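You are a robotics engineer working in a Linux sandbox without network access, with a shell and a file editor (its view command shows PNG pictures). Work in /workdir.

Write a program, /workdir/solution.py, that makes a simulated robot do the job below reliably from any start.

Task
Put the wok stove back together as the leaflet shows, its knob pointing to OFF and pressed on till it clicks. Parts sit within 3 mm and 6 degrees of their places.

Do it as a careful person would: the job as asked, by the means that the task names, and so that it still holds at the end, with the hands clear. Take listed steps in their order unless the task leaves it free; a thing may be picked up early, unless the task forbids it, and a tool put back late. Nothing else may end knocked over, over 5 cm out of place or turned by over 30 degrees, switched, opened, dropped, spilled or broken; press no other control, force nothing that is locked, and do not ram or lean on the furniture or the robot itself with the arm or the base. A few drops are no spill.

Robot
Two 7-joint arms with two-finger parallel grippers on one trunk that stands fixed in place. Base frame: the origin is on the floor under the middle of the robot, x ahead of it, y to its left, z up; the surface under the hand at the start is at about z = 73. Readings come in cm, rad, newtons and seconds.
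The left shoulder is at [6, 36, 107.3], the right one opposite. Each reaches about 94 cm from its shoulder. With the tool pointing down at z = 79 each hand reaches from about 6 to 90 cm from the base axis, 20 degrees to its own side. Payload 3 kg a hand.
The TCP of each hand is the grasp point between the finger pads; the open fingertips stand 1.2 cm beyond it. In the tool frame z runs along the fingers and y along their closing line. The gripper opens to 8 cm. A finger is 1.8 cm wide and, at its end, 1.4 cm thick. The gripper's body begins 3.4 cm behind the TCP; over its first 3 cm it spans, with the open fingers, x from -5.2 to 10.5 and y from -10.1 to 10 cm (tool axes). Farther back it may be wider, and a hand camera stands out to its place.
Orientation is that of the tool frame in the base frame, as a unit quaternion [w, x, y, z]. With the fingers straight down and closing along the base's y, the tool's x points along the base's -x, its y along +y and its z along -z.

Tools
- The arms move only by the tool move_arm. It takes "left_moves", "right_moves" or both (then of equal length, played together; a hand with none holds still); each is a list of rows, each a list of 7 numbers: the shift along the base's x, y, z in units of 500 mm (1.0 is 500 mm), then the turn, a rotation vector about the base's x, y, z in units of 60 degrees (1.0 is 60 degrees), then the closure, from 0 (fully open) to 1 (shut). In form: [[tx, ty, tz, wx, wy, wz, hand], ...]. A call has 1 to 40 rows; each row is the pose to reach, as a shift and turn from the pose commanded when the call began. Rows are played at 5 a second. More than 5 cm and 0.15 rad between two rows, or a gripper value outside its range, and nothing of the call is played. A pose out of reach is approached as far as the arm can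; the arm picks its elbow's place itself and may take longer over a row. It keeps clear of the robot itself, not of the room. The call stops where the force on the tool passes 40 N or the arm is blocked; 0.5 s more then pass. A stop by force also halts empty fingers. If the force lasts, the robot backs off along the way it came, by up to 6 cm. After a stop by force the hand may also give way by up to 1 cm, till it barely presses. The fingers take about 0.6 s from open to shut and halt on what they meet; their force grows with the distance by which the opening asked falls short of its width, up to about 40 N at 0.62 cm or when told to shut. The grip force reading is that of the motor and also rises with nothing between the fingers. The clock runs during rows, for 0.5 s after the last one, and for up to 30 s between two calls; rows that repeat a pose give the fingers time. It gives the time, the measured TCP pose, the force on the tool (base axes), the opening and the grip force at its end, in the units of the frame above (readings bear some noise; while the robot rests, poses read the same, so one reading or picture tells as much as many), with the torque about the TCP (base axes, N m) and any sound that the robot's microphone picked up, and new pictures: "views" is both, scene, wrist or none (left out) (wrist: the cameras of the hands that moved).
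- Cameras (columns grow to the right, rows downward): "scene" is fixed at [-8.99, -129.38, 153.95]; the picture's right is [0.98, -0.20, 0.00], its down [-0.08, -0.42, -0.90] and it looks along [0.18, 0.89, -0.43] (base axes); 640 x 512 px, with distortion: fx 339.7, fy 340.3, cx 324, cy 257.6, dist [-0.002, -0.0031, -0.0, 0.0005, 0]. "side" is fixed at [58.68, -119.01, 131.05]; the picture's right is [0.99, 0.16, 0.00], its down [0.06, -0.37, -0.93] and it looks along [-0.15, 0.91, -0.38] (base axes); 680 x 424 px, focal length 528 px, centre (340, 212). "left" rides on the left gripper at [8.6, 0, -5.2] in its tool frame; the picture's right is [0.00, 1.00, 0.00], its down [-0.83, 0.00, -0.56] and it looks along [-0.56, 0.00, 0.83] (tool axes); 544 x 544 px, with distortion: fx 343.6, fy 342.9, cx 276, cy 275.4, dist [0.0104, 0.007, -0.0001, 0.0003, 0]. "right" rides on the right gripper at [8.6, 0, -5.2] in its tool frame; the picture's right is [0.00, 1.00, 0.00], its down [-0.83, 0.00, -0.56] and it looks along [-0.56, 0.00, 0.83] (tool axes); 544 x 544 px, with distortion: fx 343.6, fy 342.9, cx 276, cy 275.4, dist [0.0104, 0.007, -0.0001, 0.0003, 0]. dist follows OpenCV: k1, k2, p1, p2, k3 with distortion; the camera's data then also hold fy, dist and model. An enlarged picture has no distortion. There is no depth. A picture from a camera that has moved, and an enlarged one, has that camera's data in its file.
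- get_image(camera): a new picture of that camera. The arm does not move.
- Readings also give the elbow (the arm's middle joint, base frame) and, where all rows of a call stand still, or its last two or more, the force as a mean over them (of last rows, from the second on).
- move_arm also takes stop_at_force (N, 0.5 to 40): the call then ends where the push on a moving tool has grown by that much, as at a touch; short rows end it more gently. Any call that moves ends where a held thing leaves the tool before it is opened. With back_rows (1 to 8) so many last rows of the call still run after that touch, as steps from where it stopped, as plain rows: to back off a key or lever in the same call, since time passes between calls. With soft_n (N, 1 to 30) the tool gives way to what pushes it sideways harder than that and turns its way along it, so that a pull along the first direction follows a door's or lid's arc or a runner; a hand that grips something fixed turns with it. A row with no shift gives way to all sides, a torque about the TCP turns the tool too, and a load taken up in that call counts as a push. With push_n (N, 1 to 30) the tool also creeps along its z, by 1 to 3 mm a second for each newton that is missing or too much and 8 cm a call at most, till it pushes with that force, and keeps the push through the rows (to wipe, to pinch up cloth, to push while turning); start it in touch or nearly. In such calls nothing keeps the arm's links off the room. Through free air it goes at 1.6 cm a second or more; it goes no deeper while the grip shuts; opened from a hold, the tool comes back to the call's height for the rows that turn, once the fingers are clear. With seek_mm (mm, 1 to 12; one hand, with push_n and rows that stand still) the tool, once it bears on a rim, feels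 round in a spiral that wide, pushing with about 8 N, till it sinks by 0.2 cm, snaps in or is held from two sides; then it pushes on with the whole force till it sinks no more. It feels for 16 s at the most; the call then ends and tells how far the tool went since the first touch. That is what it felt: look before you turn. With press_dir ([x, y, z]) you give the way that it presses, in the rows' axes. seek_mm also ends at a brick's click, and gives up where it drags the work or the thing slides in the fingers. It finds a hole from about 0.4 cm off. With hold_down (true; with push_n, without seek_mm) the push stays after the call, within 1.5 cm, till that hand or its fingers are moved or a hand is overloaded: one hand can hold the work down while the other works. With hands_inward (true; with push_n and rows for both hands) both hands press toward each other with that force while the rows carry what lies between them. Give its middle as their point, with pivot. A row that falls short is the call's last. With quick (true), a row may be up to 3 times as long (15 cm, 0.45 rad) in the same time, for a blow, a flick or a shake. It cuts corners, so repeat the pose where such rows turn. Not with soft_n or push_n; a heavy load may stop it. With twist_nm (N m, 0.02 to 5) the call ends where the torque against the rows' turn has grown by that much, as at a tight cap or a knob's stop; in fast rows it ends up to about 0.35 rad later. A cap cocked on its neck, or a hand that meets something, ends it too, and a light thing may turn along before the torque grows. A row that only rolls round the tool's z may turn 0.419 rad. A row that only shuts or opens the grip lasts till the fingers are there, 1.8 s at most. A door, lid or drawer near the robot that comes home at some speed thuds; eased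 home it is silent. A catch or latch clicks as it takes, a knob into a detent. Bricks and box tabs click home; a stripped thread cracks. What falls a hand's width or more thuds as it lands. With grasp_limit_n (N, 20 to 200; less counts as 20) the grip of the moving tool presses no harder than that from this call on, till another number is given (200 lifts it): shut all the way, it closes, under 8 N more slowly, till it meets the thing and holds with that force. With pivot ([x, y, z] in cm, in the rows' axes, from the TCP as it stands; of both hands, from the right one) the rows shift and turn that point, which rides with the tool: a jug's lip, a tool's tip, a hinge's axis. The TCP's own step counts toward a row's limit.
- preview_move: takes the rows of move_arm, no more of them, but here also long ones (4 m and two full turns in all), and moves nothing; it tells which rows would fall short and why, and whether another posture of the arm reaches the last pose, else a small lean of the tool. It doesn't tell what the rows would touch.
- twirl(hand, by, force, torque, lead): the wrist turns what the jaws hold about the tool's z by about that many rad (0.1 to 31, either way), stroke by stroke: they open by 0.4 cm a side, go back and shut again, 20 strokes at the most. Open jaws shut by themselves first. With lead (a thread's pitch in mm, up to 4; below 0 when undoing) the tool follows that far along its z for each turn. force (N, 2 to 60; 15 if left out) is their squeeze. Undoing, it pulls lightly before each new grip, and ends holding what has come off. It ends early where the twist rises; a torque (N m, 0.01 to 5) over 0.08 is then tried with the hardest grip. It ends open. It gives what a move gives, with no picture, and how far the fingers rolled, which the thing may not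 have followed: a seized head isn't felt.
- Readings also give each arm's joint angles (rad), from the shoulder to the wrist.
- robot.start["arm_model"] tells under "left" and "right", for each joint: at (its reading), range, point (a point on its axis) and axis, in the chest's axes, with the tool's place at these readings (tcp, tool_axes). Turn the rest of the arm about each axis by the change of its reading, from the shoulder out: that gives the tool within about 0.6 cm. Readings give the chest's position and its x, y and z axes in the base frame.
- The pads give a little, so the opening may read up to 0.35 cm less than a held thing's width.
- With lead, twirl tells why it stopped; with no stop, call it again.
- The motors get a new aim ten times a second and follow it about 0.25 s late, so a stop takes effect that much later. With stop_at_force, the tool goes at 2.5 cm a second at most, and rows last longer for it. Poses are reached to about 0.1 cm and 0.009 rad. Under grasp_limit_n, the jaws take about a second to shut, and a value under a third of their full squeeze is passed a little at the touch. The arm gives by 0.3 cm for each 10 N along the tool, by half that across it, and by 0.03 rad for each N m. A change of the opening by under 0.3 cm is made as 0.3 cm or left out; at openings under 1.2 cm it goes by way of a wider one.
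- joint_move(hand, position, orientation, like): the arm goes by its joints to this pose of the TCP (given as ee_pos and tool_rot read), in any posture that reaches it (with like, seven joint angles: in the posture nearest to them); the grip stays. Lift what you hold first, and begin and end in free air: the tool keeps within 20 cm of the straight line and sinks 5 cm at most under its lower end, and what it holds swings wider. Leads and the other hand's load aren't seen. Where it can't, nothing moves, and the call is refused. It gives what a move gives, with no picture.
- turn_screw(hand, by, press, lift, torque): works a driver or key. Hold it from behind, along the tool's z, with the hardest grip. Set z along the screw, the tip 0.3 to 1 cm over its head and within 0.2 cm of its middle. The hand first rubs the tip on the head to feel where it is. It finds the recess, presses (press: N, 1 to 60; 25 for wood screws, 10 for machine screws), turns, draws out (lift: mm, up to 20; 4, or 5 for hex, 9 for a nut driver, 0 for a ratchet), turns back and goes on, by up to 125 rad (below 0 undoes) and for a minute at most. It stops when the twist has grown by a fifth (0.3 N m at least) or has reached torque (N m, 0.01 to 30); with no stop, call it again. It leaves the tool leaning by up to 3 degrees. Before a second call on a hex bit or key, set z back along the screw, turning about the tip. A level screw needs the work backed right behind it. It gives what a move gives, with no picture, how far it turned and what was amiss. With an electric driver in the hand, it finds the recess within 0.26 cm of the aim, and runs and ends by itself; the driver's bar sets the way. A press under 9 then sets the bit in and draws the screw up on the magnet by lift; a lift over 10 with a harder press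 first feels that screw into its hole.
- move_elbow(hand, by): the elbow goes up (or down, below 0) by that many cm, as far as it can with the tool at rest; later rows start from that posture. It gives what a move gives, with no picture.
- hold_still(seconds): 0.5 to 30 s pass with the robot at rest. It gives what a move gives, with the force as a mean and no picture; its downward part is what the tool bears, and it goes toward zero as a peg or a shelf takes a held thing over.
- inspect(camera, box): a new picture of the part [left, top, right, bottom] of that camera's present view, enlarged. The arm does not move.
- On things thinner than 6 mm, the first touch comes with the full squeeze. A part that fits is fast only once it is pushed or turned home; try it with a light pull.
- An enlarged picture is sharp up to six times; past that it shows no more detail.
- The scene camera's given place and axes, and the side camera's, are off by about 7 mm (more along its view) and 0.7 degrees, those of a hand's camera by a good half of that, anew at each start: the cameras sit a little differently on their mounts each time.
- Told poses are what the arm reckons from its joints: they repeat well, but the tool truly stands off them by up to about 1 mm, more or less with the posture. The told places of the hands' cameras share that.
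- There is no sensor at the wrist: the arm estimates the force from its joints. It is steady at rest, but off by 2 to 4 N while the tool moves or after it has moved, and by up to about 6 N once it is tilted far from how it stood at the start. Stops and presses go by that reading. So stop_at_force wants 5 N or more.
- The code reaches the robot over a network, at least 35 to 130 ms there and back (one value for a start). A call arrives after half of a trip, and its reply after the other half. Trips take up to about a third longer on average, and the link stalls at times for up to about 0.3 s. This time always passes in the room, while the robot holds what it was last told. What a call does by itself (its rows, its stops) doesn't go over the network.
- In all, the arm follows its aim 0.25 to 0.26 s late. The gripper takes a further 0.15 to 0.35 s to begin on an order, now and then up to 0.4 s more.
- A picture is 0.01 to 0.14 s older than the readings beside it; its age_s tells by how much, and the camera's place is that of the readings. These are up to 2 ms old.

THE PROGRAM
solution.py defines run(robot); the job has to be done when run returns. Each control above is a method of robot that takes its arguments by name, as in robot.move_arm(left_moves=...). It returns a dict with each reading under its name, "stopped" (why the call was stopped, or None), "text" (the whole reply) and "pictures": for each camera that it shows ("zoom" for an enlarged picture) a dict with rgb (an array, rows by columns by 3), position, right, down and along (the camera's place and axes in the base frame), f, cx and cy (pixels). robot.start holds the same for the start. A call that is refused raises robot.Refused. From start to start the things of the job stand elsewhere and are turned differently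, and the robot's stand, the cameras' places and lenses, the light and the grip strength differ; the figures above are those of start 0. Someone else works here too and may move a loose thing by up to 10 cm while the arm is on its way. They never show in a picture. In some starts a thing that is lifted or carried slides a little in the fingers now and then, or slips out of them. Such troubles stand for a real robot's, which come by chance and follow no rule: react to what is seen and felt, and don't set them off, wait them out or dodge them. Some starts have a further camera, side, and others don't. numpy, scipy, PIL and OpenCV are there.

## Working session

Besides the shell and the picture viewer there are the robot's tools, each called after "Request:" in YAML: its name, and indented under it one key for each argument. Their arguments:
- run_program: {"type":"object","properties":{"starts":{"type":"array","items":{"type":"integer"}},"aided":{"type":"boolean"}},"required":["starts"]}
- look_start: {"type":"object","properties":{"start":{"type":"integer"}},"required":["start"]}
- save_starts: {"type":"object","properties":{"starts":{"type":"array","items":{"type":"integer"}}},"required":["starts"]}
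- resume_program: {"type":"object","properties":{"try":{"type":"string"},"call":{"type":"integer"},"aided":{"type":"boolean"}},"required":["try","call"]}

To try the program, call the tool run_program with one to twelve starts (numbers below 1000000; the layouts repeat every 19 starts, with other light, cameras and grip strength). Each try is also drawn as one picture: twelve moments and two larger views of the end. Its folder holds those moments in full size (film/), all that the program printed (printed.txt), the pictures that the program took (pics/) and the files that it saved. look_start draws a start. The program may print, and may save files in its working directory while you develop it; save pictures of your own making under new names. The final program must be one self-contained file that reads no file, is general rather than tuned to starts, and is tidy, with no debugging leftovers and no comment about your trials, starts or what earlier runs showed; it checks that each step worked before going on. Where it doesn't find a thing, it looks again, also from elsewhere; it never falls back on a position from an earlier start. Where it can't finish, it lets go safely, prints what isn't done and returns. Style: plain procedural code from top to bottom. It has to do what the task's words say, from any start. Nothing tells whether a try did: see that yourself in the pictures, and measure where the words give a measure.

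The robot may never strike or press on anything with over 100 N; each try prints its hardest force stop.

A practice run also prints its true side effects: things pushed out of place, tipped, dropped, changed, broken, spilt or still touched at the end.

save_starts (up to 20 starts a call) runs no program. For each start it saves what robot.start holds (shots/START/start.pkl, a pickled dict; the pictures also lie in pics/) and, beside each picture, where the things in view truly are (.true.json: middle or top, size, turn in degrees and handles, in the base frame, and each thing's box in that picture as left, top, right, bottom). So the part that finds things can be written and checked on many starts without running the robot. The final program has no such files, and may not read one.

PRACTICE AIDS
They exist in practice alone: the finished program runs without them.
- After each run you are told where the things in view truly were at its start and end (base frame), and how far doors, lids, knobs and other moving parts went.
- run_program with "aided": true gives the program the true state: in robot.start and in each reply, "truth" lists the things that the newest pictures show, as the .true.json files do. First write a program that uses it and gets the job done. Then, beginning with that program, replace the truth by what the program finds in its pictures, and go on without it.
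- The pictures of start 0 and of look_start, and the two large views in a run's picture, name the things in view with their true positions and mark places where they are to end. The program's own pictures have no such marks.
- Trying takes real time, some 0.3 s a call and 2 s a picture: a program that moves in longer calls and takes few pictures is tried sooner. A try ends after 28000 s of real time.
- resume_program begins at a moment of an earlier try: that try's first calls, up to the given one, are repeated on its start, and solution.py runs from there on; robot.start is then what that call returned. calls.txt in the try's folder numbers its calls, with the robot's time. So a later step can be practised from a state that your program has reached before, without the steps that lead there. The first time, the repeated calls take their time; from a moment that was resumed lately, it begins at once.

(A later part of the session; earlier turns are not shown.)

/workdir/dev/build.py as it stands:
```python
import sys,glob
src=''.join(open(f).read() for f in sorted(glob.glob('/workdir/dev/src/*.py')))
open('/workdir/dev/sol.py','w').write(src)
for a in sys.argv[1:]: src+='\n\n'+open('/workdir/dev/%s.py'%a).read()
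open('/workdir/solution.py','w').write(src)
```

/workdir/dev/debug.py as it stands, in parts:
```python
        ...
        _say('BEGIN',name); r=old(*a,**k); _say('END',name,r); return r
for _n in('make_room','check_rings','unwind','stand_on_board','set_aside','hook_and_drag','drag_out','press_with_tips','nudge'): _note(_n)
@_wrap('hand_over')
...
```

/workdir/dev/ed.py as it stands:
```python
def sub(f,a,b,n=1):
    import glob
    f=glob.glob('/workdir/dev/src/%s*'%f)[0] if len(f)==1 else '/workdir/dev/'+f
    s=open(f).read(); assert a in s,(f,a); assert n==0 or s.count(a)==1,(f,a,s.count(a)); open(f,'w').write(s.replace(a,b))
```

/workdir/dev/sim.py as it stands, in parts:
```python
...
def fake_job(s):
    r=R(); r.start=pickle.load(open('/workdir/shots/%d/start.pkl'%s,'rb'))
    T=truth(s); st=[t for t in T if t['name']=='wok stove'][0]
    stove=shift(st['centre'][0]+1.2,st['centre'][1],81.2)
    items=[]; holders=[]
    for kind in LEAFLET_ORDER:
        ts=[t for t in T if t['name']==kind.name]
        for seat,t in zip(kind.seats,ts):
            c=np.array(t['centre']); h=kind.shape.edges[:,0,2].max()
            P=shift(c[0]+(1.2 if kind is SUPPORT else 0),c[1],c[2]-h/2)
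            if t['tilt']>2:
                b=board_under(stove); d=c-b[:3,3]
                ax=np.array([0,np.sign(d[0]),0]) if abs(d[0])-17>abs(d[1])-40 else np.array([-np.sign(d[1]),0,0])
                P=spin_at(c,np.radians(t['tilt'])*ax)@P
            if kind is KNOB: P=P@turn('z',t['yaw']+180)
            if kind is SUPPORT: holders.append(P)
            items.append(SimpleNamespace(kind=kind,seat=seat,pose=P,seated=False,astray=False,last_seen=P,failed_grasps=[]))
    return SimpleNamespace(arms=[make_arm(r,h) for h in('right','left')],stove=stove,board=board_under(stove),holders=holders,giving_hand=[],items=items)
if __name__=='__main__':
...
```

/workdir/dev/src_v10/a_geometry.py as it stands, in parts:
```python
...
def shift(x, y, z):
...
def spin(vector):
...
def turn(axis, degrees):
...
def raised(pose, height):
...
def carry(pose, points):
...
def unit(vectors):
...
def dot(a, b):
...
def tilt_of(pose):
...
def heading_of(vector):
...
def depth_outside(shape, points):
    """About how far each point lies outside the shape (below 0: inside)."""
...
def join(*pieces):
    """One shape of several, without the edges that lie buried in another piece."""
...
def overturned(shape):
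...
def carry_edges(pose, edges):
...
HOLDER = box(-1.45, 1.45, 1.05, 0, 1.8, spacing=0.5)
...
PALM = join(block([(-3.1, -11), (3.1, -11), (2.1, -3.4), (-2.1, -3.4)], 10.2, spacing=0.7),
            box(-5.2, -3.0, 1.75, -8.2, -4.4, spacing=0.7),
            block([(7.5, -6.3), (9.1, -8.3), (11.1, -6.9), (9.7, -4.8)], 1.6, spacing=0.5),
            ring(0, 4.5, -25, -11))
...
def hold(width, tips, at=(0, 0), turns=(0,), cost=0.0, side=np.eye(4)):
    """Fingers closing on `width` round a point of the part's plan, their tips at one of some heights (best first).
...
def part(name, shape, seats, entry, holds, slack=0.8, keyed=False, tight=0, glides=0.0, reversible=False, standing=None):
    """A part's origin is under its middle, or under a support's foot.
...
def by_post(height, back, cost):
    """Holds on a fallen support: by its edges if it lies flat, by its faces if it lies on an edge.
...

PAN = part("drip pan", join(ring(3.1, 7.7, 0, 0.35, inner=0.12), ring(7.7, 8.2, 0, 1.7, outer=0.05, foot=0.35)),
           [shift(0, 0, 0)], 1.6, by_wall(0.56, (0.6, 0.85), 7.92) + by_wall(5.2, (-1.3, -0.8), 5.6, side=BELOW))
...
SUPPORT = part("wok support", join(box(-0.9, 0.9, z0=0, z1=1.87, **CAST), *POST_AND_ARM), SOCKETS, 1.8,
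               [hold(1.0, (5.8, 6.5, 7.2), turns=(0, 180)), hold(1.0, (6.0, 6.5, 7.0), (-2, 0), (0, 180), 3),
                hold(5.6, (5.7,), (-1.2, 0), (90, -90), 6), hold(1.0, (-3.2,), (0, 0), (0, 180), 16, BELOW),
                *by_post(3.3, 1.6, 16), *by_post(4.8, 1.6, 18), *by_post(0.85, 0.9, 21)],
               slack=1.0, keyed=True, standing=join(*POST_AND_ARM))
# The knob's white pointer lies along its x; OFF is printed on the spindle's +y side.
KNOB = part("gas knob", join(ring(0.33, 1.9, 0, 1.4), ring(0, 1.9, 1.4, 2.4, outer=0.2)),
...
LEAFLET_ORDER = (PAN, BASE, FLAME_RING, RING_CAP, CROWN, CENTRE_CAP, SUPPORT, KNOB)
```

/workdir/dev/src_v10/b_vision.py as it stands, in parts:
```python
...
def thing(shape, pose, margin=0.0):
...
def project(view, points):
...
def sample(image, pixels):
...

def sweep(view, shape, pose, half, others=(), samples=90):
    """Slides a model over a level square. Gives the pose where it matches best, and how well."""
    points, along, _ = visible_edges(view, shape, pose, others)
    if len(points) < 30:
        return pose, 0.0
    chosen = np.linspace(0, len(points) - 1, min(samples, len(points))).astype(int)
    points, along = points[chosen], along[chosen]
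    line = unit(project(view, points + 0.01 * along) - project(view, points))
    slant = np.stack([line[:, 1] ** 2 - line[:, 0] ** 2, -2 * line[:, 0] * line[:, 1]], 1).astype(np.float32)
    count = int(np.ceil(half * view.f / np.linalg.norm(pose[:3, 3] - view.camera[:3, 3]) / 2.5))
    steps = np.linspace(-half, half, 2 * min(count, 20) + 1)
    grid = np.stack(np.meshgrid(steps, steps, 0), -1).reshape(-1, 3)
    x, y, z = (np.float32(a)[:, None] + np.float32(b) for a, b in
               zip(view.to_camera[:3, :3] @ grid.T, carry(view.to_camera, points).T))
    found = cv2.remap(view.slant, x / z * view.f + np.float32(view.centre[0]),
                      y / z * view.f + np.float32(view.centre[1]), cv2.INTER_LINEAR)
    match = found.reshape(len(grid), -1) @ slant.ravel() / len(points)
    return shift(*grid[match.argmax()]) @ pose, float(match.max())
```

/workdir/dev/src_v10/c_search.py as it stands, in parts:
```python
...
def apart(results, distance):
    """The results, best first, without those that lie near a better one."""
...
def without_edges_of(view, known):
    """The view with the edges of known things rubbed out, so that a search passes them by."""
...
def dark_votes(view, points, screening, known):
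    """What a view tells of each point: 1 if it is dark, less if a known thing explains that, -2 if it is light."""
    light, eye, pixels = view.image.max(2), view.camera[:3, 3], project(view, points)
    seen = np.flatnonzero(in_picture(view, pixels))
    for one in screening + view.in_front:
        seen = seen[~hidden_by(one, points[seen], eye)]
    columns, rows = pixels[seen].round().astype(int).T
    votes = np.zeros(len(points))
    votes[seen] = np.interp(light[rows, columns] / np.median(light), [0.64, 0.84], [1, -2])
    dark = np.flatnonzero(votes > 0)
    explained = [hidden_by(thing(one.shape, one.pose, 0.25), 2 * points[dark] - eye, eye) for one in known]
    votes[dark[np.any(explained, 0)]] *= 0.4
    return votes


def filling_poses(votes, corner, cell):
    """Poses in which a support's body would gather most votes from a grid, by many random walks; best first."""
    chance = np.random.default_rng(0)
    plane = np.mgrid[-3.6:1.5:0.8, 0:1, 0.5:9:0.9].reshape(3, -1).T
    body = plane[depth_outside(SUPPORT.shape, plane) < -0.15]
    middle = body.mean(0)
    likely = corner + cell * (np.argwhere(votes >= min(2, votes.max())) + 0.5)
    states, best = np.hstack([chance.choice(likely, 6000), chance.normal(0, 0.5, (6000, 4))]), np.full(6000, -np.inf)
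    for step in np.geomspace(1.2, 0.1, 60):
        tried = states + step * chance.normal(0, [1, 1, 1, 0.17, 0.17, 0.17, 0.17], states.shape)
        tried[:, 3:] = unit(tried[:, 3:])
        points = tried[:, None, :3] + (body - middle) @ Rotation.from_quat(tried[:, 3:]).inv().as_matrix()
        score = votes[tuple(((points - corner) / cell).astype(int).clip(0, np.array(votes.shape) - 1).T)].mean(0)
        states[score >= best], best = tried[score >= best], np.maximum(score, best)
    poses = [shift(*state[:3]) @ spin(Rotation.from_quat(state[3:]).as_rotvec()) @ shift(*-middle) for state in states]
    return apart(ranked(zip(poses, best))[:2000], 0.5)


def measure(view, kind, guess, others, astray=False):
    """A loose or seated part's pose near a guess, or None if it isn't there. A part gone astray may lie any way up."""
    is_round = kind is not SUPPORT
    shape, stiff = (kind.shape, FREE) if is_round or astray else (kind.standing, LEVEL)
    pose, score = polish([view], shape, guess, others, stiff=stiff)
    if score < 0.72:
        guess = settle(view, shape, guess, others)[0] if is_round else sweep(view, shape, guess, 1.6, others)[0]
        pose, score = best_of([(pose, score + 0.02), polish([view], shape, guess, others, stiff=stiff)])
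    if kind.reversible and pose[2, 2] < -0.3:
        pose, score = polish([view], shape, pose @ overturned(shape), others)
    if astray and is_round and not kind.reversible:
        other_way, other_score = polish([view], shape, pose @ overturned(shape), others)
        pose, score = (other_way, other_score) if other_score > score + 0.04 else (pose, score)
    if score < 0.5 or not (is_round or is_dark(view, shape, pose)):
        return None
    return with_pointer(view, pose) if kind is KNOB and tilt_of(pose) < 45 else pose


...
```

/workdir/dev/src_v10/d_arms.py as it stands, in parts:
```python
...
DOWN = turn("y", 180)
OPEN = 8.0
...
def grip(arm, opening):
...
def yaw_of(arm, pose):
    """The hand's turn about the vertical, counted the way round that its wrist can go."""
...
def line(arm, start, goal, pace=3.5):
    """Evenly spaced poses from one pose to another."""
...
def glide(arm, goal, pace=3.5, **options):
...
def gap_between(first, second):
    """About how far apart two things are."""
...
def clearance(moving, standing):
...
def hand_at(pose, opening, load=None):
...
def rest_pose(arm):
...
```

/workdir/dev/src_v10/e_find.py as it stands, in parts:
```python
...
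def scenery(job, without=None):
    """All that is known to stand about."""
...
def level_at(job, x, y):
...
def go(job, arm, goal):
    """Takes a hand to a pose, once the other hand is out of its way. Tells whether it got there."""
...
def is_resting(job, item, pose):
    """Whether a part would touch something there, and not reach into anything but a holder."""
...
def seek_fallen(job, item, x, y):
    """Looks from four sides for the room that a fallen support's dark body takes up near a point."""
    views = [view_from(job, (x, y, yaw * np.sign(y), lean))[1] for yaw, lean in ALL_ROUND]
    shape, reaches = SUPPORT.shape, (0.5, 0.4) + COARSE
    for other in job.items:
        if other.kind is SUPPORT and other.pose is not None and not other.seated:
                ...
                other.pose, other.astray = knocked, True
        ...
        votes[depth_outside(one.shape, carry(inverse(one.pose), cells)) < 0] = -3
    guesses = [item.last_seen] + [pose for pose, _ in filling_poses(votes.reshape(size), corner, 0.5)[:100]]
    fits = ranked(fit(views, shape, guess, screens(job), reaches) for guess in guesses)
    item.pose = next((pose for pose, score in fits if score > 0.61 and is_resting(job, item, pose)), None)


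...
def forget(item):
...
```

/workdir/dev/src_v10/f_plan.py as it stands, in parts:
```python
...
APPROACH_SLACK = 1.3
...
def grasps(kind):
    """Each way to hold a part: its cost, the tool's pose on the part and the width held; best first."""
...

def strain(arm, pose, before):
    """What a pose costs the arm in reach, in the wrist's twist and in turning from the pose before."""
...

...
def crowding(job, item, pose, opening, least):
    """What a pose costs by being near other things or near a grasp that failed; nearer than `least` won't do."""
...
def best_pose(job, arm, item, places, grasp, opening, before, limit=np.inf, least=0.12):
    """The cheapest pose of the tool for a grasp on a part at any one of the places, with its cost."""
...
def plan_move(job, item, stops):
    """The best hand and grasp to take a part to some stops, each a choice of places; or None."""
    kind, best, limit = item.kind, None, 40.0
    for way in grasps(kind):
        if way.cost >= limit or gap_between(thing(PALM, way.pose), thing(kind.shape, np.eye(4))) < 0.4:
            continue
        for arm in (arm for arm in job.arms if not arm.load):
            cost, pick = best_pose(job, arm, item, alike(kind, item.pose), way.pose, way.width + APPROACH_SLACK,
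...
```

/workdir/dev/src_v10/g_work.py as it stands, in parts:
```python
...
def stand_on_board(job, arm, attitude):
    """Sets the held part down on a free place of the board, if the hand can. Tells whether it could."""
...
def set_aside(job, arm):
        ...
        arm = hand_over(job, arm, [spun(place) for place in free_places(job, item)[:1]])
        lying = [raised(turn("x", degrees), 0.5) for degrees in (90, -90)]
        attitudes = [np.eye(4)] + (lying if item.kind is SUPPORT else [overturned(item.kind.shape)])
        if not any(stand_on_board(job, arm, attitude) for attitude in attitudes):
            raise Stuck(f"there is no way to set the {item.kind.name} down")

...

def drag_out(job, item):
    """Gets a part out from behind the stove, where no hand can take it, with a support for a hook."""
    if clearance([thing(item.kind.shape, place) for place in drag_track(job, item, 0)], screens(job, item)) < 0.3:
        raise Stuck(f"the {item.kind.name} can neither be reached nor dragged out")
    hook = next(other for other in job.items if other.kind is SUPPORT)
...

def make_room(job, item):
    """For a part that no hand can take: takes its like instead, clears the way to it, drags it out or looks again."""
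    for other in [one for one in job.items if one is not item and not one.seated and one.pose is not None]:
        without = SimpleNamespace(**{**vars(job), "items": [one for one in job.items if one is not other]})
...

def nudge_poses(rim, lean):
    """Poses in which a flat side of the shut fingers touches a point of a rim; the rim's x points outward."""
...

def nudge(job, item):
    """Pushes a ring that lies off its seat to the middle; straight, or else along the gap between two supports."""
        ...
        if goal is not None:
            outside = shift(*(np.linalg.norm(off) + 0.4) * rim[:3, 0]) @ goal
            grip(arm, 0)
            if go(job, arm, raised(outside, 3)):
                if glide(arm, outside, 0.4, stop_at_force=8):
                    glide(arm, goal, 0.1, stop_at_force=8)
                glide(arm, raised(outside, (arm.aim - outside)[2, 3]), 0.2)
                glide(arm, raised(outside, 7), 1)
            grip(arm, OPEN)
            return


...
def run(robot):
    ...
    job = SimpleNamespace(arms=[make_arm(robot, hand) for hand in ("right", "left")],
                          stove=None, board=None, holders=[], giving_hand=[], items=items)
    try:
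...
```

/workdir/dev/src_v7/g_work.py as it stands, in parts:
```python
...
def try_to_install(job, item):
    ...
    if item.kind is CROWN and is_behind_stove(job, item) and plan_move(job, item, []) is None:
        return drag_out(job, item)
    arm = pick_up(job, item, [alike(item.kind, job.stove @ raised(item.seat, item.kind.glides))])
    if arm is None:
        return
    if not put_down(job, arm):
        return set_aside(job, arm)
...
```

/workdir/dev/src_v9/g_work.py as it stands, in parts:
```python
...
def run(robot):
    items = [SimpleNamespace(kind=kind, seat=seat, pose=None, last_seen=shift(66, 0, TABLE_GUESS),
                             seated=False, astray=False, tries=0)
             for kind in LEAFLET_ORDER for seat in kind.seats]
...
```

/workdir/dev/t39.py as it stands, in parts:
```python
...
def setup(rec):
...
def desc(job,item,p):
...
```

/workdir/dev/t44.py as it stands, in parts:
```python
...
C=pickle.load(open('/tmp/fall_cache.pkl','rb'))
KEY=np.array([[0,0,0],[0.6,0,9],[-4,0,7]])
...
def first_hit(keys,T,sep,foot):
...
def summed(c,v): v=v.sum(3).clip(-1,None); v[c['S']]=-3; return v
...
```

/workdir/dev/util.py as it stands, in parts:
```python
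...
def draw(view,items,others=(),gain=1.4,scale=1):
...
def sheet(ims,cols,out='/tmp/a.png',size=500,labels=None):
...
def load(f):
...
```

```bash
cd /workdir/dev; cat > t48.py <<'E'
from t44 import *
def sx(c,a,b,x):
    v=np.interp(c['R'].astype('f4'),[a,b],[1,-2]); v[(v>0)&c['X']]*=x; v[c['H']]=0; return v
E=SUPPORT.shape.edges; E=E[E[:,3,1]>0.9]; E=E[::len(E)//26]; rim,along=E[:,0]*[1,0,1]-middle,E[:,1]; print(len(rim))
def walk2(votes,corner,views,slants,lam,n=5000,steps=60):
    chance=np.random.default_rng(0)
    likely=corner+0.5*(np.argwhere(votes>=min(1,votes.max()))+0.5)
    states,best=np.hstack([chance.choice(likely,n),chance.normal(0,0.5,(n,4))]),np.full(n,-np.inf)
    for step in np.geomspace(1.2,0.1,steps):
        tried=states+step*chance.normal(0,[1,1,1,.17,.17,.17,.17],states.shape); tried[:,3:]=unit(tried[:,3:])
        places,axes=tried[:,None,:3],Rotation.from_quat(tried[:,3:]).inv().as_matrix()
        cells=(places+(body-middle)@axes-corner)/0.5
        score=votes[tuple(cells.astype(int).clip(0,np.array(votes.shape[:3])-1).T)].mean(0)
        P=places+rim@axes; Q=P+0.01*along@axes
        for v,s in zip(views,slants):
            px=project(v,P); l=unit(project(v,Q)-px); f=sample(s,px)
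            score=score+lam*(f[...,0]*(l[...,1]**2-l[...,0]**2)-2*f[...,1]*l[...,0]*l[...,1]).mean(1)
        states[score>=best],best=tried[score>=best],np.maximum(score,best)
    o=np.argsort(-best); axes=Rotation.from_quat(states[o,3:]).as_matrix()
    return states[o,None,:3]+(KEY-middle)@axes.transpose(0,2,1)
for c in C[::-1][:10]+C[:4]:
    ws=[load(f) for f in c['fs']]; views=[w.view for w in ws]; known=[o for o in ws[0].others if o.pose[2,3]>0][1:]
    sl=[cv2.GaussianBlur(without_edges_of(v,known).slant,(0,0),1.5) for v in views]; out=[]; t=time.time()
    for a,lam in ((.66,.86,.4),1),((.66,.86,.4),2.5),((.7,.88,.4),2):
        out.append('%3d'%first_hit(walk2(summed(c,sx(c,*a)),c['corner'],views,sl,lam),c['T'],1.2,0))
    print('%-16s'%str(c['name']),' | '.join(out),'%.0fs'%((time.time()-t)/3),flush=True)
E
OMP_NUM_THREADS=1 timeout 575 python3 t48.py
```

```text
29
(104, '055')       1 |   1 |   1 4s
(110, '057a')      1 |   1 |   3 4s
(128, '057b')     43 |  36 |  10 4s
(128, '057a')      1 |   1 |   1 4s
(104, '054/3')     6 | 999 |  11 4s
(104, '054/2')     1 |   1 |   7 4s
(104, '054/1')     1 |   3 |   3 4s
(104, '054/0')     2 |   2 |   7 4s
(128, 4)           1 |   1 |   1 4s
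(128, 3)           1 |   2 |   1 4s
(109, 1)           4 |   5 |   8 4s
(126, 1)           1 |   1 |   1 4s
(126, 2)           1 |   1 |   1 4s
(126, 3)           1 |   1 |   1 4s
```

```bash
cd /workdir/dev; python3 - <<'E'
from ed import sub
sub('b','''def sweep(view, shape''','''def slant_of(view, points, along):
    """What the picture's `slant` would be on clear edges through these points."""
    x, y = np.moveaxis(unit(project(view, points + 0.01 * along) - project(view, points)), -1, 0)
    return np.stack([y ** 2 - x ** 2, -2 * x * y], -1).astype(np.float32)


def sweep(view, shape''')
sub('b','''    line = unit(project(view, points + 0.01 * along) - project(view, points))
    slant = np.stack([line[:, 1] ** 2 - line[:, 0] ** 2, -2 * line[:, 0] * line[:, 1]], 1).astype(np.float32)
''','')
sub('b','''@ slant.ravel() / len(points)''','''@ slant_of(view, points, along).ravel() / len(points)''')
s=open('src/c_search.py').read()
a=s.index('def filling_poses'); b=s.index('def measure(view')
new='''def filling_poses(views, votes, corner, cell):
    """Poses in which a support's body gathers most votes from a grid and its outline most edges; best first.

    They are the ends of many random walks, whose states are a place for its middle and a quaternion.
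    """
    chance, walks, middle = np.random.default_rng(0), 5000, np.array([0.0, 0.0, 5.0])
    plane = np.mgrid[-3.6:1.5:0.8, 0:1, 0.5:9:0.9].reshape(3, -1).T
    body = plane[depth_outside(SUPPORT.shape, plane) < -0.15] - middle
    edges = SUPPORT.shape.edges[SUPPORT.shape.edges[:, 3, 1] > 0.9][::6]
    outline, along = edges[:, 0] * [1, 0, 1] - middle, edges[:, 1]
    slants = [cv2.GaussianBlur(view.slant, (0, 0), 1.5) for view in views]
    likely = corner + cell * (np.argwhere(votes >= min(1, votes.max())) + 0.5)
    states = np.hstack([chance.choice(likely, walks), chance.normal(0, 0.5, (walks, 4))])
    best = np.full(walks, -np.inf)
    for step in np.geomspace(1.2, 0.1, 70):
        tried = states + step * chance.normal(0, [1, 1, 1, 0.17, 0.17, 0.17, 0.17], states.shape)
        tried[:, 3:] = unit(tried[:, 3:])
        places, axes = tried[:, None, :3], Rotation.from_quat(tried[:, 3:]).inv().as_matrix()
        cells = ((places + body @ axes - corner) / cell).astype(int).clip(0, np.array(votes.shape) - 1)
        score, points = votes[tuple(cells.T)].mean(0), places + outline @ axes
        for view, slant in zip(views, slants):
            score += 1.3 * dot(sample(slant, project(view, points)), slant_of(view, points, along @ axes)).mean(1)
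        states[score >= best], best = tried[score >= best], np.maximum(score, best)
    poses = [shift(*state[:3]) @ spin(Rotation.from_quat(state[3:]).as_rotvec()) @ shift(*-middle) for state in states]
    return [pose for pose, _ in apart(ranked(zip(poses, best))[:2000], 0.5)]


'''
open('src/c_search.py','w').write(s[:a]+new+s[b:])
sub('c','[0.64, 0.84]','[0.68, 0.87]')
sub('e','''    guesses = [item.last_seen] + [pose for pose, _ in filling_poses(votes.reshape(size), corner, 0.5)[:100]]
    fits = ranked(fit(views, shape, guess, screens(job), reaches) for guess in guesses)
    item.pose = next((pose for pose, score in fits if score > 0.61 and is_resting(job, item, pose)), None)
''','''    unexplained = [without_edges_of(view, scenery(job)[1:]) for view in views]
    guesses = [item.last_seen] + filling_poses(unexplained, votes.reshape(size), corner, 0.5)[:100]
    for pose, score in ranked(fit(views, shape, guess, screens(job), reaches) for guess in guesses):
        is_another = any(abs(pose - one.pose).max() < 0.9 for one in dark if one.shape is shape)
        if score > 0.61 and not is_another and is_resting(job, item, pose):
            item.pose = pose
            return
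''')
sub('a','''PAN = part(''','''def by_arm(cost):
    """Holds on a fallen support's arm, closing along its post."""
    return [hold(1.8, (-0.35, -0.1), (-2.6, 7.35), (0, 180), cost, turn("x", 90)),
            hold(1.8, (-0.35, -0.1), (-2.6, -7.35), (0, 180), cost, turn("x", -90)),
            hold(1.8, (1.7,), (7.35, 0), (90, -90), cost, turn("y", -90))]


PAN = part(''')
sub('a','*by_post(0.85, 0.9, 21)],','*by_post(0.85, 0.9, 21), *by_arm(28)],')
sub('f','''        if way.cost >= limit or gap_between(thing(PALM, way.pose), thing(kind.shape, np.eye(4))) < 0.4:
            continue
''','''        if way.cost >= limit or fouls_part(kind, way):
            continue
''')
sub('f','''def strain(arm''','''def fouls_part(kind, way):
    palm, open_fingers = hand_at(way.pose, way.width + APPROACH_SLACK)
    part_there = thing(kind.shape, np.eye(4))
    return gap_between(palm, part_there) < 0.15 or gap_between(open_fingers, part_there) < 0


def strain(arm''')
sub('f','kind, best, limit = item.kind, None, 40.0','kind, best, limit = item.kind, None, 40.0')
E
python3 build.py; cat > /tmp/v.py <<'E'
import sys; sys.path.insert(0,'/workdir/dev')
from t39 import *
E=SUPPORT.shape.edges; print(len(E[E[:,3,1]>0.9][::6]))
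for k in LEAFLET_ORDER:
    g=grasps(k); old=[gap_between(thing(PALM,w.pose),thing(k.shape,np.eye(4)))<0.4 for w in g]; new=[fouls_part(k,w) for w in g]
    print(k.name,len(g),sum(old),sum(new),[(round(w.cost,1),w.width,w.pose[:3,3].round(1).tolist()) for w,a,b in zip(g,old,new) if b and not a][:8])
E
python3 /tmp/v.py
```

```text
25
drip pan 88 6 6 []
burner base 44 0 0 []
flame ring 22 0 0 []
ring cap 132 0 0 []
burner crown 44 0 0 []
centre cap 66 0 0 []
wok support 814 102 124 [(23.0, 1.8, [0.0, -1.0, 0.8]), (23.0, 1.8, [0.0, 1.0, 0.8]), (23.9, 1.8, [0.0, -1.0, 0.8]), (23.9, 1.8, [0.0, 1.0, 0.8]), (24.0, 1.8, [0.0, -1.2, 0.8]), (24.0, 1.8, [0.0, 1.2, 0.8]), (24.9, 1.8, [0.0, -1.2, 0.8]), (24.9, 1.8, [0.0, 1.2, 0.8])]
gas knob 1452 0 0 []
```

```bash
cd /workdir/dev; python3 - <<'E'
from ed import sub
sub('g','''        lying = [raised(turn("x", degrees), 0.5) for degrees in (90, -90)]
        attitudes = [np.eye(4)] + (lying if item.kind is SUPPORT else [overturned(item.kind.shape)])
        if not any(stand_on_board(job, arm, attitude) for attitude in attitudes):
''','''        lying = SUPPORT_LYING if item.kind is SUPPORT else [overturned(item.kind.shape)]
        if not any(stand_on_board(job, arm, attitude) for attitude in [np.eye(4), *lying]):
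''')
sub('a','''# The knob's white pointer''','''# A support can lie on either face, on its back, or on its foot and the tip of its arm.
SUPPORT_LYING = [shift(0, 4.5, 0.5) @ turn("x", 90), shift(0, -4.5, 0.5) @ turn("x", -90),
                 shift(-4.5, 0, 1.6) @ turn("y", 90), shift(4.5, 0, 0.82) @ turn("y", -65)]
# The knob's white pointer''')
E
python3 build.py; cat > /tmp/v.py <<'E'
import sys; sys.path.insert(0,'/workdir/dev')
from t39 import *
for a in SUPPORT_LYING: p=carry(a,SUPPORT.shape.edges[:,0]); print(p.min(0),p.max(0))
for rec in pickle.load(open('fallen.pkl','rb')):
    job=setup(rec); item=job.items[6]; t=time.time()
    a=plan_move(job,item,[])
    for it in job.items[7:10]: it.seated=True
    c=plan_move(job,item,[])
    print(rec[:2],'t%.0f'%tilt_of(item.pose),'| any:',desc(job,item,a),'| last:',desc(job,item,c),'%.0fs'%(time.time()-t),flush=True)
E
OMP_NUM_THREADS=1 python3 /tmp/v.py; OMP_NUM_THREADS=1 timeout 400 python3 t41.py 109 057/0 | cut -c1-90
```

```text
[-4.  -4.7  0. ] [1.6 4.5 1. ]
[-4.  -4.5  0. ] [1.6 4.7 1. ]
[-4.5 -0.5  0. ] [4.7 0.5 5.6]
[-3.9 -0.5  0. ] [4.88 0.5  6.07]
(126, 1) t1 | any: left w1.0 cost 0.0 at [0. 0. 7.] vert 1 | last: left w1.0 cost 3.1 at [0. 0. 7.] vert 1 0s
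(126, 2) t91 | any: None | last: left w1.8 cost 22.4 at [-0.   1.1  0.9] vert 1 2s
(126, 3) t21 | any: left w1.0 cost 0.0 at [-0. -0.  7.] vert 21 | last: left w1.0 cost 0.0 at [-0. -0.  7.] vert 21 0s
(126, 4) t9 | any: left w1.0 cost 3.0 at [-0.  -0.   8.5] vert 10 | last: left w1.0 cost 0.0 at [-0. -0.  7.] vert 9 0s
(104, 1) t90 | any: None | last: left w2.5 cost 19.1 at [0.3 1.1 3.3] vert 2 1s
(104, 2) t78 | any: left w1.0 cost 4.1 at [-0.  0.  7.] vert 78 | last: left w1.0 cost 4.1 at [-0.  0.  7.] vert 78 0s
(104, 3) t31 | any: left w2.5 cost 21.9 at [0.4 1.  4.8] vert 50 | last: left w2.5 cost 19.4 at [0.4 1.  3.3] vert 50 4s
(110, 1) t25 | any: left w2.5 cost 24.6 at [0.4 1.1 3.3] vert 25 | last: left w2.5 cost 18.3 at [0.4 0.9 3.3] vert 65 4s
(110, 3) t6 | any: left w1.0 cost 1.1 at [0.  0.  7.7] vert 6 | last: left w1.0 cost 0.0 at [-0.  0.  7.] vert 6 0s
(110, 4) t71 | any: left w1.0 cost 17.6 at [0.5 0.  3.3] vert 19 | last: left w1.0 cost 17.6 at [0.5 0.  3.3] vert 19 2s
(115, 1) t0 | any: left w1.0 cost 0.0 at [ 0. -0.  7.] vert 0 | last: left w1.0 cost 2.6 at [ 0. -0.  7.] vert 0 0s
(119, 1) t29 | any: left w1.0 cost 2.0 at [0.  0.  7.2] vert 18 | last: left w1.0 cost 2.0 at [0.  0.  7.8] vert 22 0s
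(119, 2) t0 | any: left w1.0 cost 2.8 at [0.  0.  7.1] vert 10 | last: left w1.0 cost 2.9 at [0.  0.  7.2] vert 20 0s
(119, 3) t103 | any: None | last: left w1.8 cost 22.2 at [-0.   0.8  0.8] vert 14 2s
(128, 1) t91 | any: left w1.8 cost 31.2 at [-2.6  1.1  7.3] vert 1 | last: left w1.8 cost 31.2 at [-2.6  1.1  7.3] vert 1 3s
(128, 2) t91 | any: left w1.8 cost 26.1 at [ 0.  -1.3  0.9] vert 22 | last: left w2.5 cost 17.5 at [ 0.3 -1.1  3.3] vert 4 1s
(128, 3) t1 | any: left w1.0 cost 0.1 at [0. 0. 7.] vert 1 | last: left w1.0 cost 2.9 at [-0.   0.   7.2] vert 21 0s
(128, 4) t88 | any: right w2.5 cost 19.3 at [0.4 1.2 3.3] vert 8 | last: right w2.5 cost 19.3 at [0.4 1.2 3.3] vert 8 2s
(104, '055') t93 | any: left w1.8 cost 23.1 at [0.  0.9 0.8] vert 23 | last: left w1.8 cost 29.5 at [0.  1.4 0.9] vert 35 3s
109 1 23s [61.8 22.2 74.9] t90 best 0.78 at 2nd 0.76 [0, 84]
109 057/0 22s [59.9 -0.7 83.3] t104 best 0.69 at 2nd 0.66 [1, 2, 3, 4, 16]
109 057/1 22s [71.4  8.7 85.8] t0 best 0.80 at 2nd 0.68 [0]
109 057/2 23s [59.3  7.7 85.8] t0 best 0.74 at 2nd 0.55 [1, 2, 3, 5, 22]
110 057/0 23s [62.1  3.1 83.6] t89 best 0.77 at 2nd 0.68 [0]
115 057/0 22s [70.4 21.8 74.7] t89 best 0.80 at 2nd 0.72 [0]
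119 057/0 24s [69.8  9.2 83.1] t107 best 0.77 at 2nd 0.74 [0]
126 057/0 24s [58.  17.4 78.7] t9 best 0.78 at 2nd 0.77 [0, 1, 2, 3, 5, 9]
128 057/0 20s [62.9  6.9 83. ] t72 best 0.67 at 2nd 0.48 [1, 8]
```

```bash
cd /workdir/dev; python3 build.py debug supdrop
```

```text
(no output)
```

Request:
run_program:
  starts: [115]

```text
start 115: the program ran to its end; ended at 1405 s after 590 calls; force stops 0; side effects: none; picture: runs/058_start115/film.png
truly, at the start (base frame, cm): drip pan middle [79.8, 38.3, 75.0], turned -118.0 degrees; burner base middle [82.8, -17.5, 76.5], turned -90.0 degrees; flame ring middle [82.8, -30.5, 74.9], turned -90.0 degrees; ring cap middle [68.8, -30.5, 74.9], turned -90.0 degrees; burner crown middle [71.3, -17.5, 75.5], turned -90.0 degrees; centre cap middle [52.3, 2.2, 73.8], turned 167.0 degrees; wok support middle [63.6, 39.0, 78.8], turned 0.0 degrees; wok support middle [63.6, 33.5, 78.8], turned 0.0 degrees; wok support middle [63.6, 28.0, 78.8], turned 0.0 degrees; wok support middle [63.6, 22.5, 78.8], turned 0.0 degrees; gas knob middle [59.2, -33.0, 75.4], turned 15.0 degrees; wok stove middle [72.9, 3.0, 78.6], turned -90.0 degrees; blue draining board middle [72.3, 3.0, 74.5], turned -90.0 degrees
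truly, at the end (base frame, cm): drip pan middle [74.1, 3.0, 82.0], turned -124.0 degrees; burner base middle [74.1, 3.0, 83.6], turned -90.0 degrees; flame ring middle [74.0, 3.1, 84.3], turned -90.0 degrees; ring cap middle [74.0, 3.1, 85.0], turned -90.0 degrees; burner crown middle [74.1, 3.1, 85.5], turned -90.0 degrees; centre cap middle [74.1, 3.0, 86.9], turned 167.0 degrees; wok support middle [67.8, -3.3, 85.8], turned -135.0 degrees; wok support middle [80.4, -3.3, 85.8], turned -45.0 degrees; wok support middle [68.8, 21.0, 75.6], turned 3.0 degrees; wok support middle [80.5, 9.4, 85.8], turned 45.0 degrees; gas knob middle [59.2, -33.0, 75.4], turned 15.0 degrees
Not done: the wok support could not be brought into its seat. Still to go on: wok support, gas knob.
```

```bash
cd /workdir/runs; cat > ../dev/sup.sh <<'E'
awk '/SEATED centre cap/{f=1} f' $1/log.txt | cut -c1-130 | grep -E "DROPPED|rummage|hand_over|PICK|SEATED wok|BEGIN [^cm]|STOP" | awk '{k=$3$4$5; if(k==p && n++>0) next; if(k!=p) n=0; p=k; print}' | head -${2:-45}
E
sh ../dev/sup.sh 058_start115; cd ../dev; cat > /tmp/v.py <<'E'
import sys; sys.path.insert(0,'/workdir/dev')
from util import *
ims=[]
for f in sorted(glob.glob('/workdir/runs/058_start115/*wide*'))[-4:]:
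    w=load(f); px=project(w.view,np.array((68.8,21,76.))).astype(int)
    im=draw(w.view,[],w.others[2:],scale=3,gain=1.2)[::-1,::-1]; x,y=(3*px).clip(260,3*544-260)
    ims.append(im[y-260:y+260,x-260:x+260][::-1,::-1].copy())
sheet(ims,4,size=360)
E
python3 /tmp/v.py
```

```text
[283 465s] PICKED wok support 1.0
[285 470s] DROPPED on purpose wok support [69.2  21.19 97.95]
[294 488s] END rummage wok support [69.2  21.19] [65.92 29.62 74.18] t0.7 h-3.3 20s
[305 530s] PICKED wok support 5.6
[305 530s] BEGIN set_aside
[338 591s] PICKED wok support 1.0
[358 620s] SEATED wok support [-0.08  0.   -0.  ] t0.0 h-0.1
[368 638s] PICKED wok support 1.0
[370 643s] DROPPED on purpose wok support [79.23 12.16 92.71]
[379 660s] END rummage wok support [79.23 12.16] [77.37 13.38 81.15] t0.8 h38.8 20s
[389 697s] PICKED wok support 1.0
[408 720s] SEATED wok support [ 0.06 -0.01  0.  ] t0.0 h-0.1
[419 741s] PICKED wok support 1.0
[421 746s] DROPPED on purpose wok support [64.79 10.35 92.2 ]
[431 766s] END rummage wok support [64.79 10.35] [70.17 16.35 75.17] t89.4 h4.0 20s
[442 808s] PICKED wok support 1.0
[462 837s] SEATED wok support [-0.07  0.01 -0.  ] t0.0 h-0.1
[471 858s] END rummage wok support [70.17 16.35] [70.16 16.37 75.17] t89.7 h3.8 22s
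[480 901s] END rummage wok support [70.16 16.37] [70.15 16.34 75.2 ] t89.7 h3.9 22s
[493 977s] PICK FAILED wok support None
[502 1000s] END rummage wok support [70.06 16.36] [70.13 16.43 75.66] t95.0 h2.5 22s
[506 1032s] PICK FAILED wok support None
[516 1056s] END rummage wok support [70.06 16.35] [70.16 16.35 75.18] t89.4 h4.0 22s
[525 1099s] END rummage wok support [70.16 16.35] [70.16 16.33 75.19] t89.5 h3.9 22s
[547 1217s] PICK FAILED wok support None
[556 1240s] END rummage wok support [70.05 16.31] [70.11 16.41 75.64] t94.5 h2.7 22s
[560 1273s] PICK FAILED wok support None
[569 1296s] END rummage wok support [70.06 16.34] [70.12 16.43 75.64] t94.5 h2.7 25s
[573 1332s] PICK FAILED wok support None
[582 1356s] END rummage wok support [70.03 16.31] [70.1  16.42 75.71] t95.0 h2.6 25s
[586 1391s] PICK FAILED wok support None
```

View /tmp/a.png

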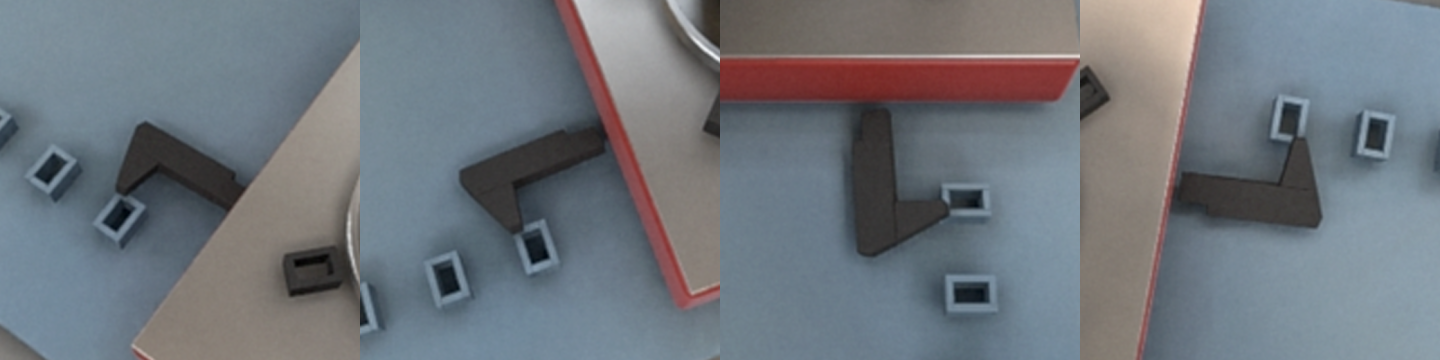

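```bash
cd /workdir/runs; awk '/^\[480/{f=1} f' 058_start115/log.txt | cut -c1-200 | head -50; ls 058_start115/d49* 058_start115/d50* 058_start115/d54*
```

```text
[480 901s] END rummage wok support [70.16 16.37] [70.15 16.34 75.2 ] t89.7 h3.9 22s
[480 901s] plan wok support None
[480 901s] BEGIN make_room
[480 901s] END make_room None
[489 944s] END rummage wok support [70.15 16.34] [70.1  16.44 75.66] t94.8 h2.6 22s
[489 944s] plan wok support left w2.5 cost 20.4 yaw -86 lean 80 [ 0.35 -1.24  3.3 ] reach 10.9 (0.7s)
[489 944s] plan wok support None
[489 944s] plan wok support left w2.5 cost 20.4 yaw -86 lean 80 [ 0.35 -1.24  3.3 ] reach 10.9 (0.7s)
[493 977s]   measure wok support [0.68, 0.71] OK [70.06 16.36 75.19] t89.3 h3.6 moved [-0.04 -0.08 -0.47] 5.6deg
[493 977s] plan wok support None
[493 977s] plan wok support None
[493 977s] PICK FAILED wok support None
[502 1000s] END rummage wok support [70.06 16.36] [70.13 16.43 75.66] t95.0 h2.5 22s
[502 1000s] plan wok support left w2.5 cost 20.5 yaw -86 lean 80 [ 0.35 -1.24  3.3 ] reach 10.8 (0.7s)
[502 1000s] plan wok support None
[502 1000s] plan wok support left w2.5 cost 20.5 yaw -86 lean 80 [ 0.35 -1.24  3.3 ] reach 10.8 (0.6s)
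[506 1032s]   measure wok support [0.71, 0.7] OK [70.06 16.35 75.22] t89.4 h3.5 moved [-0.06 -0.08 -0.44] 5.6deg
[506 1032s] plan wok support None
[506 1032s] plan wok support None
[506 1032s] PICK FAILED wok support None
[516 1056s] END rummage wok support [70.06 16.35] [70.16 16.35 75.18] t89.4 h4.0 22s
[516 1056s] plan wok support None
[516 1056s] BEGIN make_room
[516 1056s] END make_room None
[525 1099s] END rummage wok support [70.16 16.35] [70.16 16.33 75.19] t89.5 h3.9 22s
[525 1099s] plan wok support None
[525 1099s] BEGIN make_room
[525 1099s] END make_room None
[534 1142s] END rummage wok support [70.16 16.33] [70.17 16.36 75.18] t89.5 h4.0 21s
[534 1142s] plan wok support None
[534 1142s] BEGIN make_room
[534 1142s] END make_room None
[543 1185s] END rummage wok support [70.17 16.36] [70.09 16.43 75.67] t95.0 h2.5 22s
[543 1185s] plan wok support left w2.5 cost 20.4 yaw -86 lean 80 [ 0.35 -1.24  3.3 ] reach 10.9 (0.7s)
[543 1185s] plan wok support None
[543 1185s] plan wok support left w2.5 cost 20.4 yaw -86 lean 80 [ 0.35 -1.24  3.3 ] reach 10.9 (0.7s)
[547 1217s]   measure wok support [0.69, 0.69] OK [70.05 16.31 75.15] t88.9 h3.5 moved [-0.04 -0.11 -0.52] 6.0deg
[547 1217s] plan wok support None
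[547 1217s] plan wok support None
[547 1217s] PICK FAILED wok support None
[556 1240s] END rummage wok support [70.05 16.31] [70.11 16.41 75.64] t94.5 h2.7 22s
[556 1240s] plan wok support left w2.5 cost 20.6 yaw -86 lean 80 [ 0.35 -1.24  3.3 ] reach 10.7 (0.7s)
[556 1240s] plan wok support None
[556 1240s] plan wok support left w2.5 cost 20.6 yaw -86 lean 80 [ 0.35 -1.24  3.3 ] reach 10.7 (0.7s)
[560 1273s]   measure wok support [0.72, 0.72] OK [70.06 16.34 75.19] t89.3 h3.5 moved [-0.05 -0.07 -0.45] 5.2deg
[560 1273s] plan wok support None
[560 1273s] plan wok support None
[560 1273s] PICK FAILED wok support None
[569 1296s] END rummage wok support [70.06 16.34] [70.12 16.43 75.64] t94.5 h2.7 25s
[569 1296s] plan wok support left w2.5 cost 20.4 yaw -86 lean 80 [ 0.35 -1.24  3.3 ] reach 10.9 (0.7s)
058_start115/d493_wok_support.jpg
058_start115/d506_wok_support.jpg
058_start115/d547_wok_support.jpg
```

```bash
cd /workdir/dev; python3 - <<'E'
from ed import sub
s=open('src/g_work.py').read()
a=s.index('def nudge_poses'); b=s.index('def nudge(job')
np_=s[a:b]; s=s[:a]+s[b:]
open('src/g_work.py','w').write(s)
sub('g','''def make_room(job, item):
    """For a part that no hand can take: takes its like instead, clears the way to it, drags it out or looks again."""
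''',np_+'''def push_along(job, arm, start, end):
    """Lowers the shut fingers to one pose, pushes gently to another and takes them away."""
    grip(arm, 0)
    if go(job, arm, raised(start, 3)):
        far = np.linalg.norm((end - start)[:3, 3])
        if glide(arm, start, 0.4, stop_at_force=8):
            glide(arm, end, max(far / 15, 0.1), stop_at_force=8)
        glide(arm, shift(*0.6 / far * (start - end)[:3, 3]) @ arm.aim, 0.2)
        glide(arm, raised(arm.aim, 7), 1)
    grip(arm, OPEN)


def dislodge(job, item):
    """Pushes a part that has fallen beside the stove towards more room."""
    shape, rims = item.kind.shape, []
    for point, _, *faces in carry_edges(item.pose, shape.edges[::len(shape.edges) // 70]):
        outward, level = min(faces, key=lambda face: abs(face[2])), level_at(job, *point[:2])
        rim = shift(*point[:2], max(point[2] - 0.3, level + 1)) @ turn("z", heading_of(outward))
        moved = shift(*-5 * rim[:3, 0]) @ item.pose
        if point[2] < level + 3 and level_at(job, *moved[:2, 3]) >= level:
            rims.append((rim, clearance([thing(shape, moved)], screens(job, item))))
    for (rim, _), lean, arm in product(ranked(rims), (0, 20, 40), job.arms):
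        start = best_pose(job, arm, None, nudge_poses(rim @ shift(0.7, 0, 0), lean), np.eye(4), 0, arm.aim)[1]
        if start is not None:
            track = [shift(*-far * rim[:3, 0]) @ start for far in (2, 4, 5.7)]
            if all(strain(arm, pose, start) + crowding(job, item, pose, 0, 0.12) < 10 for pose in track):
                return push_along(job, arm, start, track[-1])


def make_room(job, item):
    """For a part that no hand can take: takes its like instead, clears the way to it, or drags or pushes it out."""
''')
sub('g','''        drag_out(job, item)
    else:
        forget(item)
''','''        return drag_out(job, item)
    if item.astray:
        dislodge(job, item)
    forget(item)
''')
sub('g','''            outside = shift(*(np.linalg.norm(off) + 0.4) * rim[:3, 0]) @ goal
            grip(arm, 0)
            if go(job, arm, raised(outside, 3)):
                if glide(arm, outside, 0.4, stop_at_force=8):
                    glide(arm, goal, 0.1, stop_at_force=8)
                glide(arm, raised(outside, (arm.aim - outside)[2, 3]), 0.2)
                glide(arm, raised(outside, 7), 1)
            grip(arm, OPEN)
            return
''','''            return push_along(job, arm, shift(*(np.linalg.norm(off) + 0.4) * rim[:3, 0]) @ goal, goal)
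''')
E
grep -n "failed_grasps" src/*.py
```

```text
src/f_plan.py:66:                   for failed in item.failed_grasps)
src/g_work.py:16:            item.failed_grasps.append(planned)
src/g_work.py:34:    item.failed_grasps.append(goal)
src/g_work.py:408:                             seated=False, astray=False, tries=0, failed_grasps=[])
```

```bash
cd /workdir/dev; python3 - <<'E'
from ed import sub
import re
for f in 'fg':
    import glob
    p=glob.glob('src/%s_*.py'%f)[0]; s=open(p).read().replace('item.failed_grasps','job.failed_grasps'); open(p,'w').write(s)
sub('g','seated=False, astray=False, tries=0, failed_grasps=[])','seated=False, astray=False, tries=0)')
sub('g','holders=[], giving_hand=[], items=items)','holders=[], giving_hand=[], failed_grasps=[], items=items)')
E
sed -i 's/giving_hand=\[\],items=items/giving_hand=[],failed_grasps=[],items=items/' sim.py; sed -i "s/'press_with_tips','nudge')/'press_with_tips','nudge','dislodge','push_along')/" debug.py; python3 build.py; cat > t49.py <<'E'
from t39 import *
import re
for d,c in ('057_start115',(70.4,21.9,74.7)),('057_start119',(83.7,18.9,77)),('057_start126',(76.6,15.5,74.7)),('058_start115',(68.8,21,75.6)):
    fs=sorted(glob.glob('../runs/%s/*wide*'%d))[-4:]; ws=[load(f) for f in fs]; w=ws[0]
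    job=fake_job(int(d[-3:])%19); job.stove,job.board=w.stove,w.board; job.holders=[o.pose for o in w.others if o.shape is HOLDER]
    for it in job.items[:9]: it.seated=True
    for a in job.arms: a.stove=w.stove; a.aim=a.tool=rest_pose(a)
    item=job.items[9]; item.pose=None; item.astray=True
    it_=iter(ws); sol.view_from=lambda j,st:(None,next(it_).view); seek_fallen(job,item,*w.station[:2])
    print(d,carry(item.pose,[[0,0,0],[0,0,9],[-4,0,7]]).round(1).tolist(),desc(job,item,plan_move(job,item,[])))
    sol.push_along=lambda j,a,s,e: print('  push',a.hand,s[:3,3],(e-s)[:3,3],'tilt %.0f yaw %.0f'%(tilt_of(s@DOWN),yaw_of(a,s)))
    t=time.time(); dislodge(job,item); print('  %.0fs'%(time.time()-t),flush=True)
E
OMP_NUM_THREADS=1 python3 t49.py
```

```text
057_start115 [[66.9, 19.5, 75.1], [59.0, 16.8, 78.6], [58.9, 18.7, 74.6]] None
  push left [56.61 17.94 77.39] [5.63 0.89 0.  ] tilt 20 yaw -81
  0s
057_start119 [[79.2, 17.8, 75.8], [88.0, 19.7, 75.9], [86.0, 19.3, 79.9]] left w1.8 cost 35.1 at [-3.2 -0.   7.4] vert 40
  4s
057_start126 [[71.8, 15.2, 74.9], [80.6, 13.2, 74.7], [79.5, 17.6, 74.7]] None
  push left [71.42 13.34 76.38] [1.26 5.56 0.  ] tilt 40 yaw 77
  0s
058_start115 [[70.1, 16.4, 75.7], [69.6, 25.4, 74.9], [65.7, 23.2, 75.8]] left w2.5 cost 19.8 at [ 0.4 -1.   3.3] vert 18
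  push left [66.89 17.76 75.78] [5.69 0.26 0.  ] tilt 20 yaw 93
  0s
```

```bash
cd /workdir/dev; python3 - <<'E'
from ed import sub
sub('g','''        if plan is None:
            forget(item)
            return None
''','''        if plan is None:
            return None
''')
E
python3 build.py debug supdrop
```

```text
(no output)
```

Request:
run_program:
  starts: [126]

```text
start 126: the program ran to its end; ended at 1048 s after 551 calls; force stops 0; side effects: none; picture: runs/059_start126/film.png
truly, at the start (base frame, cm): drip pan middle [84.0, 24.2, 75.0], turned 45.0 degrees; burner base middle [77.8, -22.5, 76.5], turned -90.0 degrees; flame ring middle [77.8, -35.5, 74.9], turned -90.0 degrees; ring cap middle [62.3, -43.9, 74.5], turned -77.0 degrees; burner crown middle [66.3, -22.5, 75.5], turned -90.0 degrees; centre cap middle [49.1, -24.7, 74.0], turned -151.0 degrees; wok support middle [58.6, 34.0, 78.8], turned 0.0 degrees; wok support middle [58.6, 28.5, 78.8], turned 0.0 degrees; wok support middle [58.6, 23.0, 78.8], turned 0.0 degrees; wok support middle [58.6, 17.5, 78.8], turned 0.0 degrees; gas knob middle [59.0, -32.8, 75.4], turned 43.0 degrees; wok stove middle [67.9, -2.0, 78.6], turned -90.0 degrees; blue draining board middle [67.3, -2.0, 74.5], turned -90.0 degrees
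truly, at the end (base frame, cm): drip pan middle [69.1, -2.0, 82.0], turned 48.0 degrees; burner base middle [69.1, -2.0, 83.6], turned -90.0 degrees; flame ring middle [69.2, -2.0, 84.3], turned -91.0 degrees; ring cap middle [69.1, -2.0, 85.0], turned -76.0 degrees; burner crown middle [69.1, -2.0, 85.5], turned -90.0 degrees; centre cap middle [69.1, -2.0, 86.9], turned -151.0 degrees; wok support middle [75.5, 4.4, 85.8], turned 46.0 degrees; wok support middle [62.7, -8.3, 85.8], turned -135.0 degrees; wok support middle [62.8, 4.4, 85.8], turned 136.0 degrees; wok support middle [75.5, -8.4, 85.8], turned -45.0 degrees; gas knob middle [56.1, -2.0, 82.5], turned -89.0 degrees
```

```bash
cd /workdir/runs; sh ../dev/sup.sh 059_start126
```

```text
[278 453s] PICKED wok support 1.0
[280 458s] DROPPED on purpose wok support [72.7  -8.37 97.84]
[289 475s] END rummage wok support [72.7  -8.37] None 22s
[326 580s] END rummage wok support [72.7  -8.37] None 21s
[365 752s] PICKED wok support 2.46
[365 752s] BEGIN hand_over left
[379 778s] END hand_over right
[401 813s] SEATED wok support [-0.03 -0.02 -0.  ] t0.0 h-0.1
[413 838s] PICKED wok support 1.0
[437 870s] SEATED wok support [ 0.02  0.07 -0.  ] t0.0 h0.4
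[447 889s] PICKED wok support 1.0
[470 921s] SEATED wok support [ 0.04 -0.08 -0.  ] t0.0 h0.3
[480 939s] PICKED wok support 1.0
[507 974s] SEATED wok support [ 0.03 -0.01  0.  ] t0.0 h0.6
[520 1003s] PICKED gas knob 3.8
```

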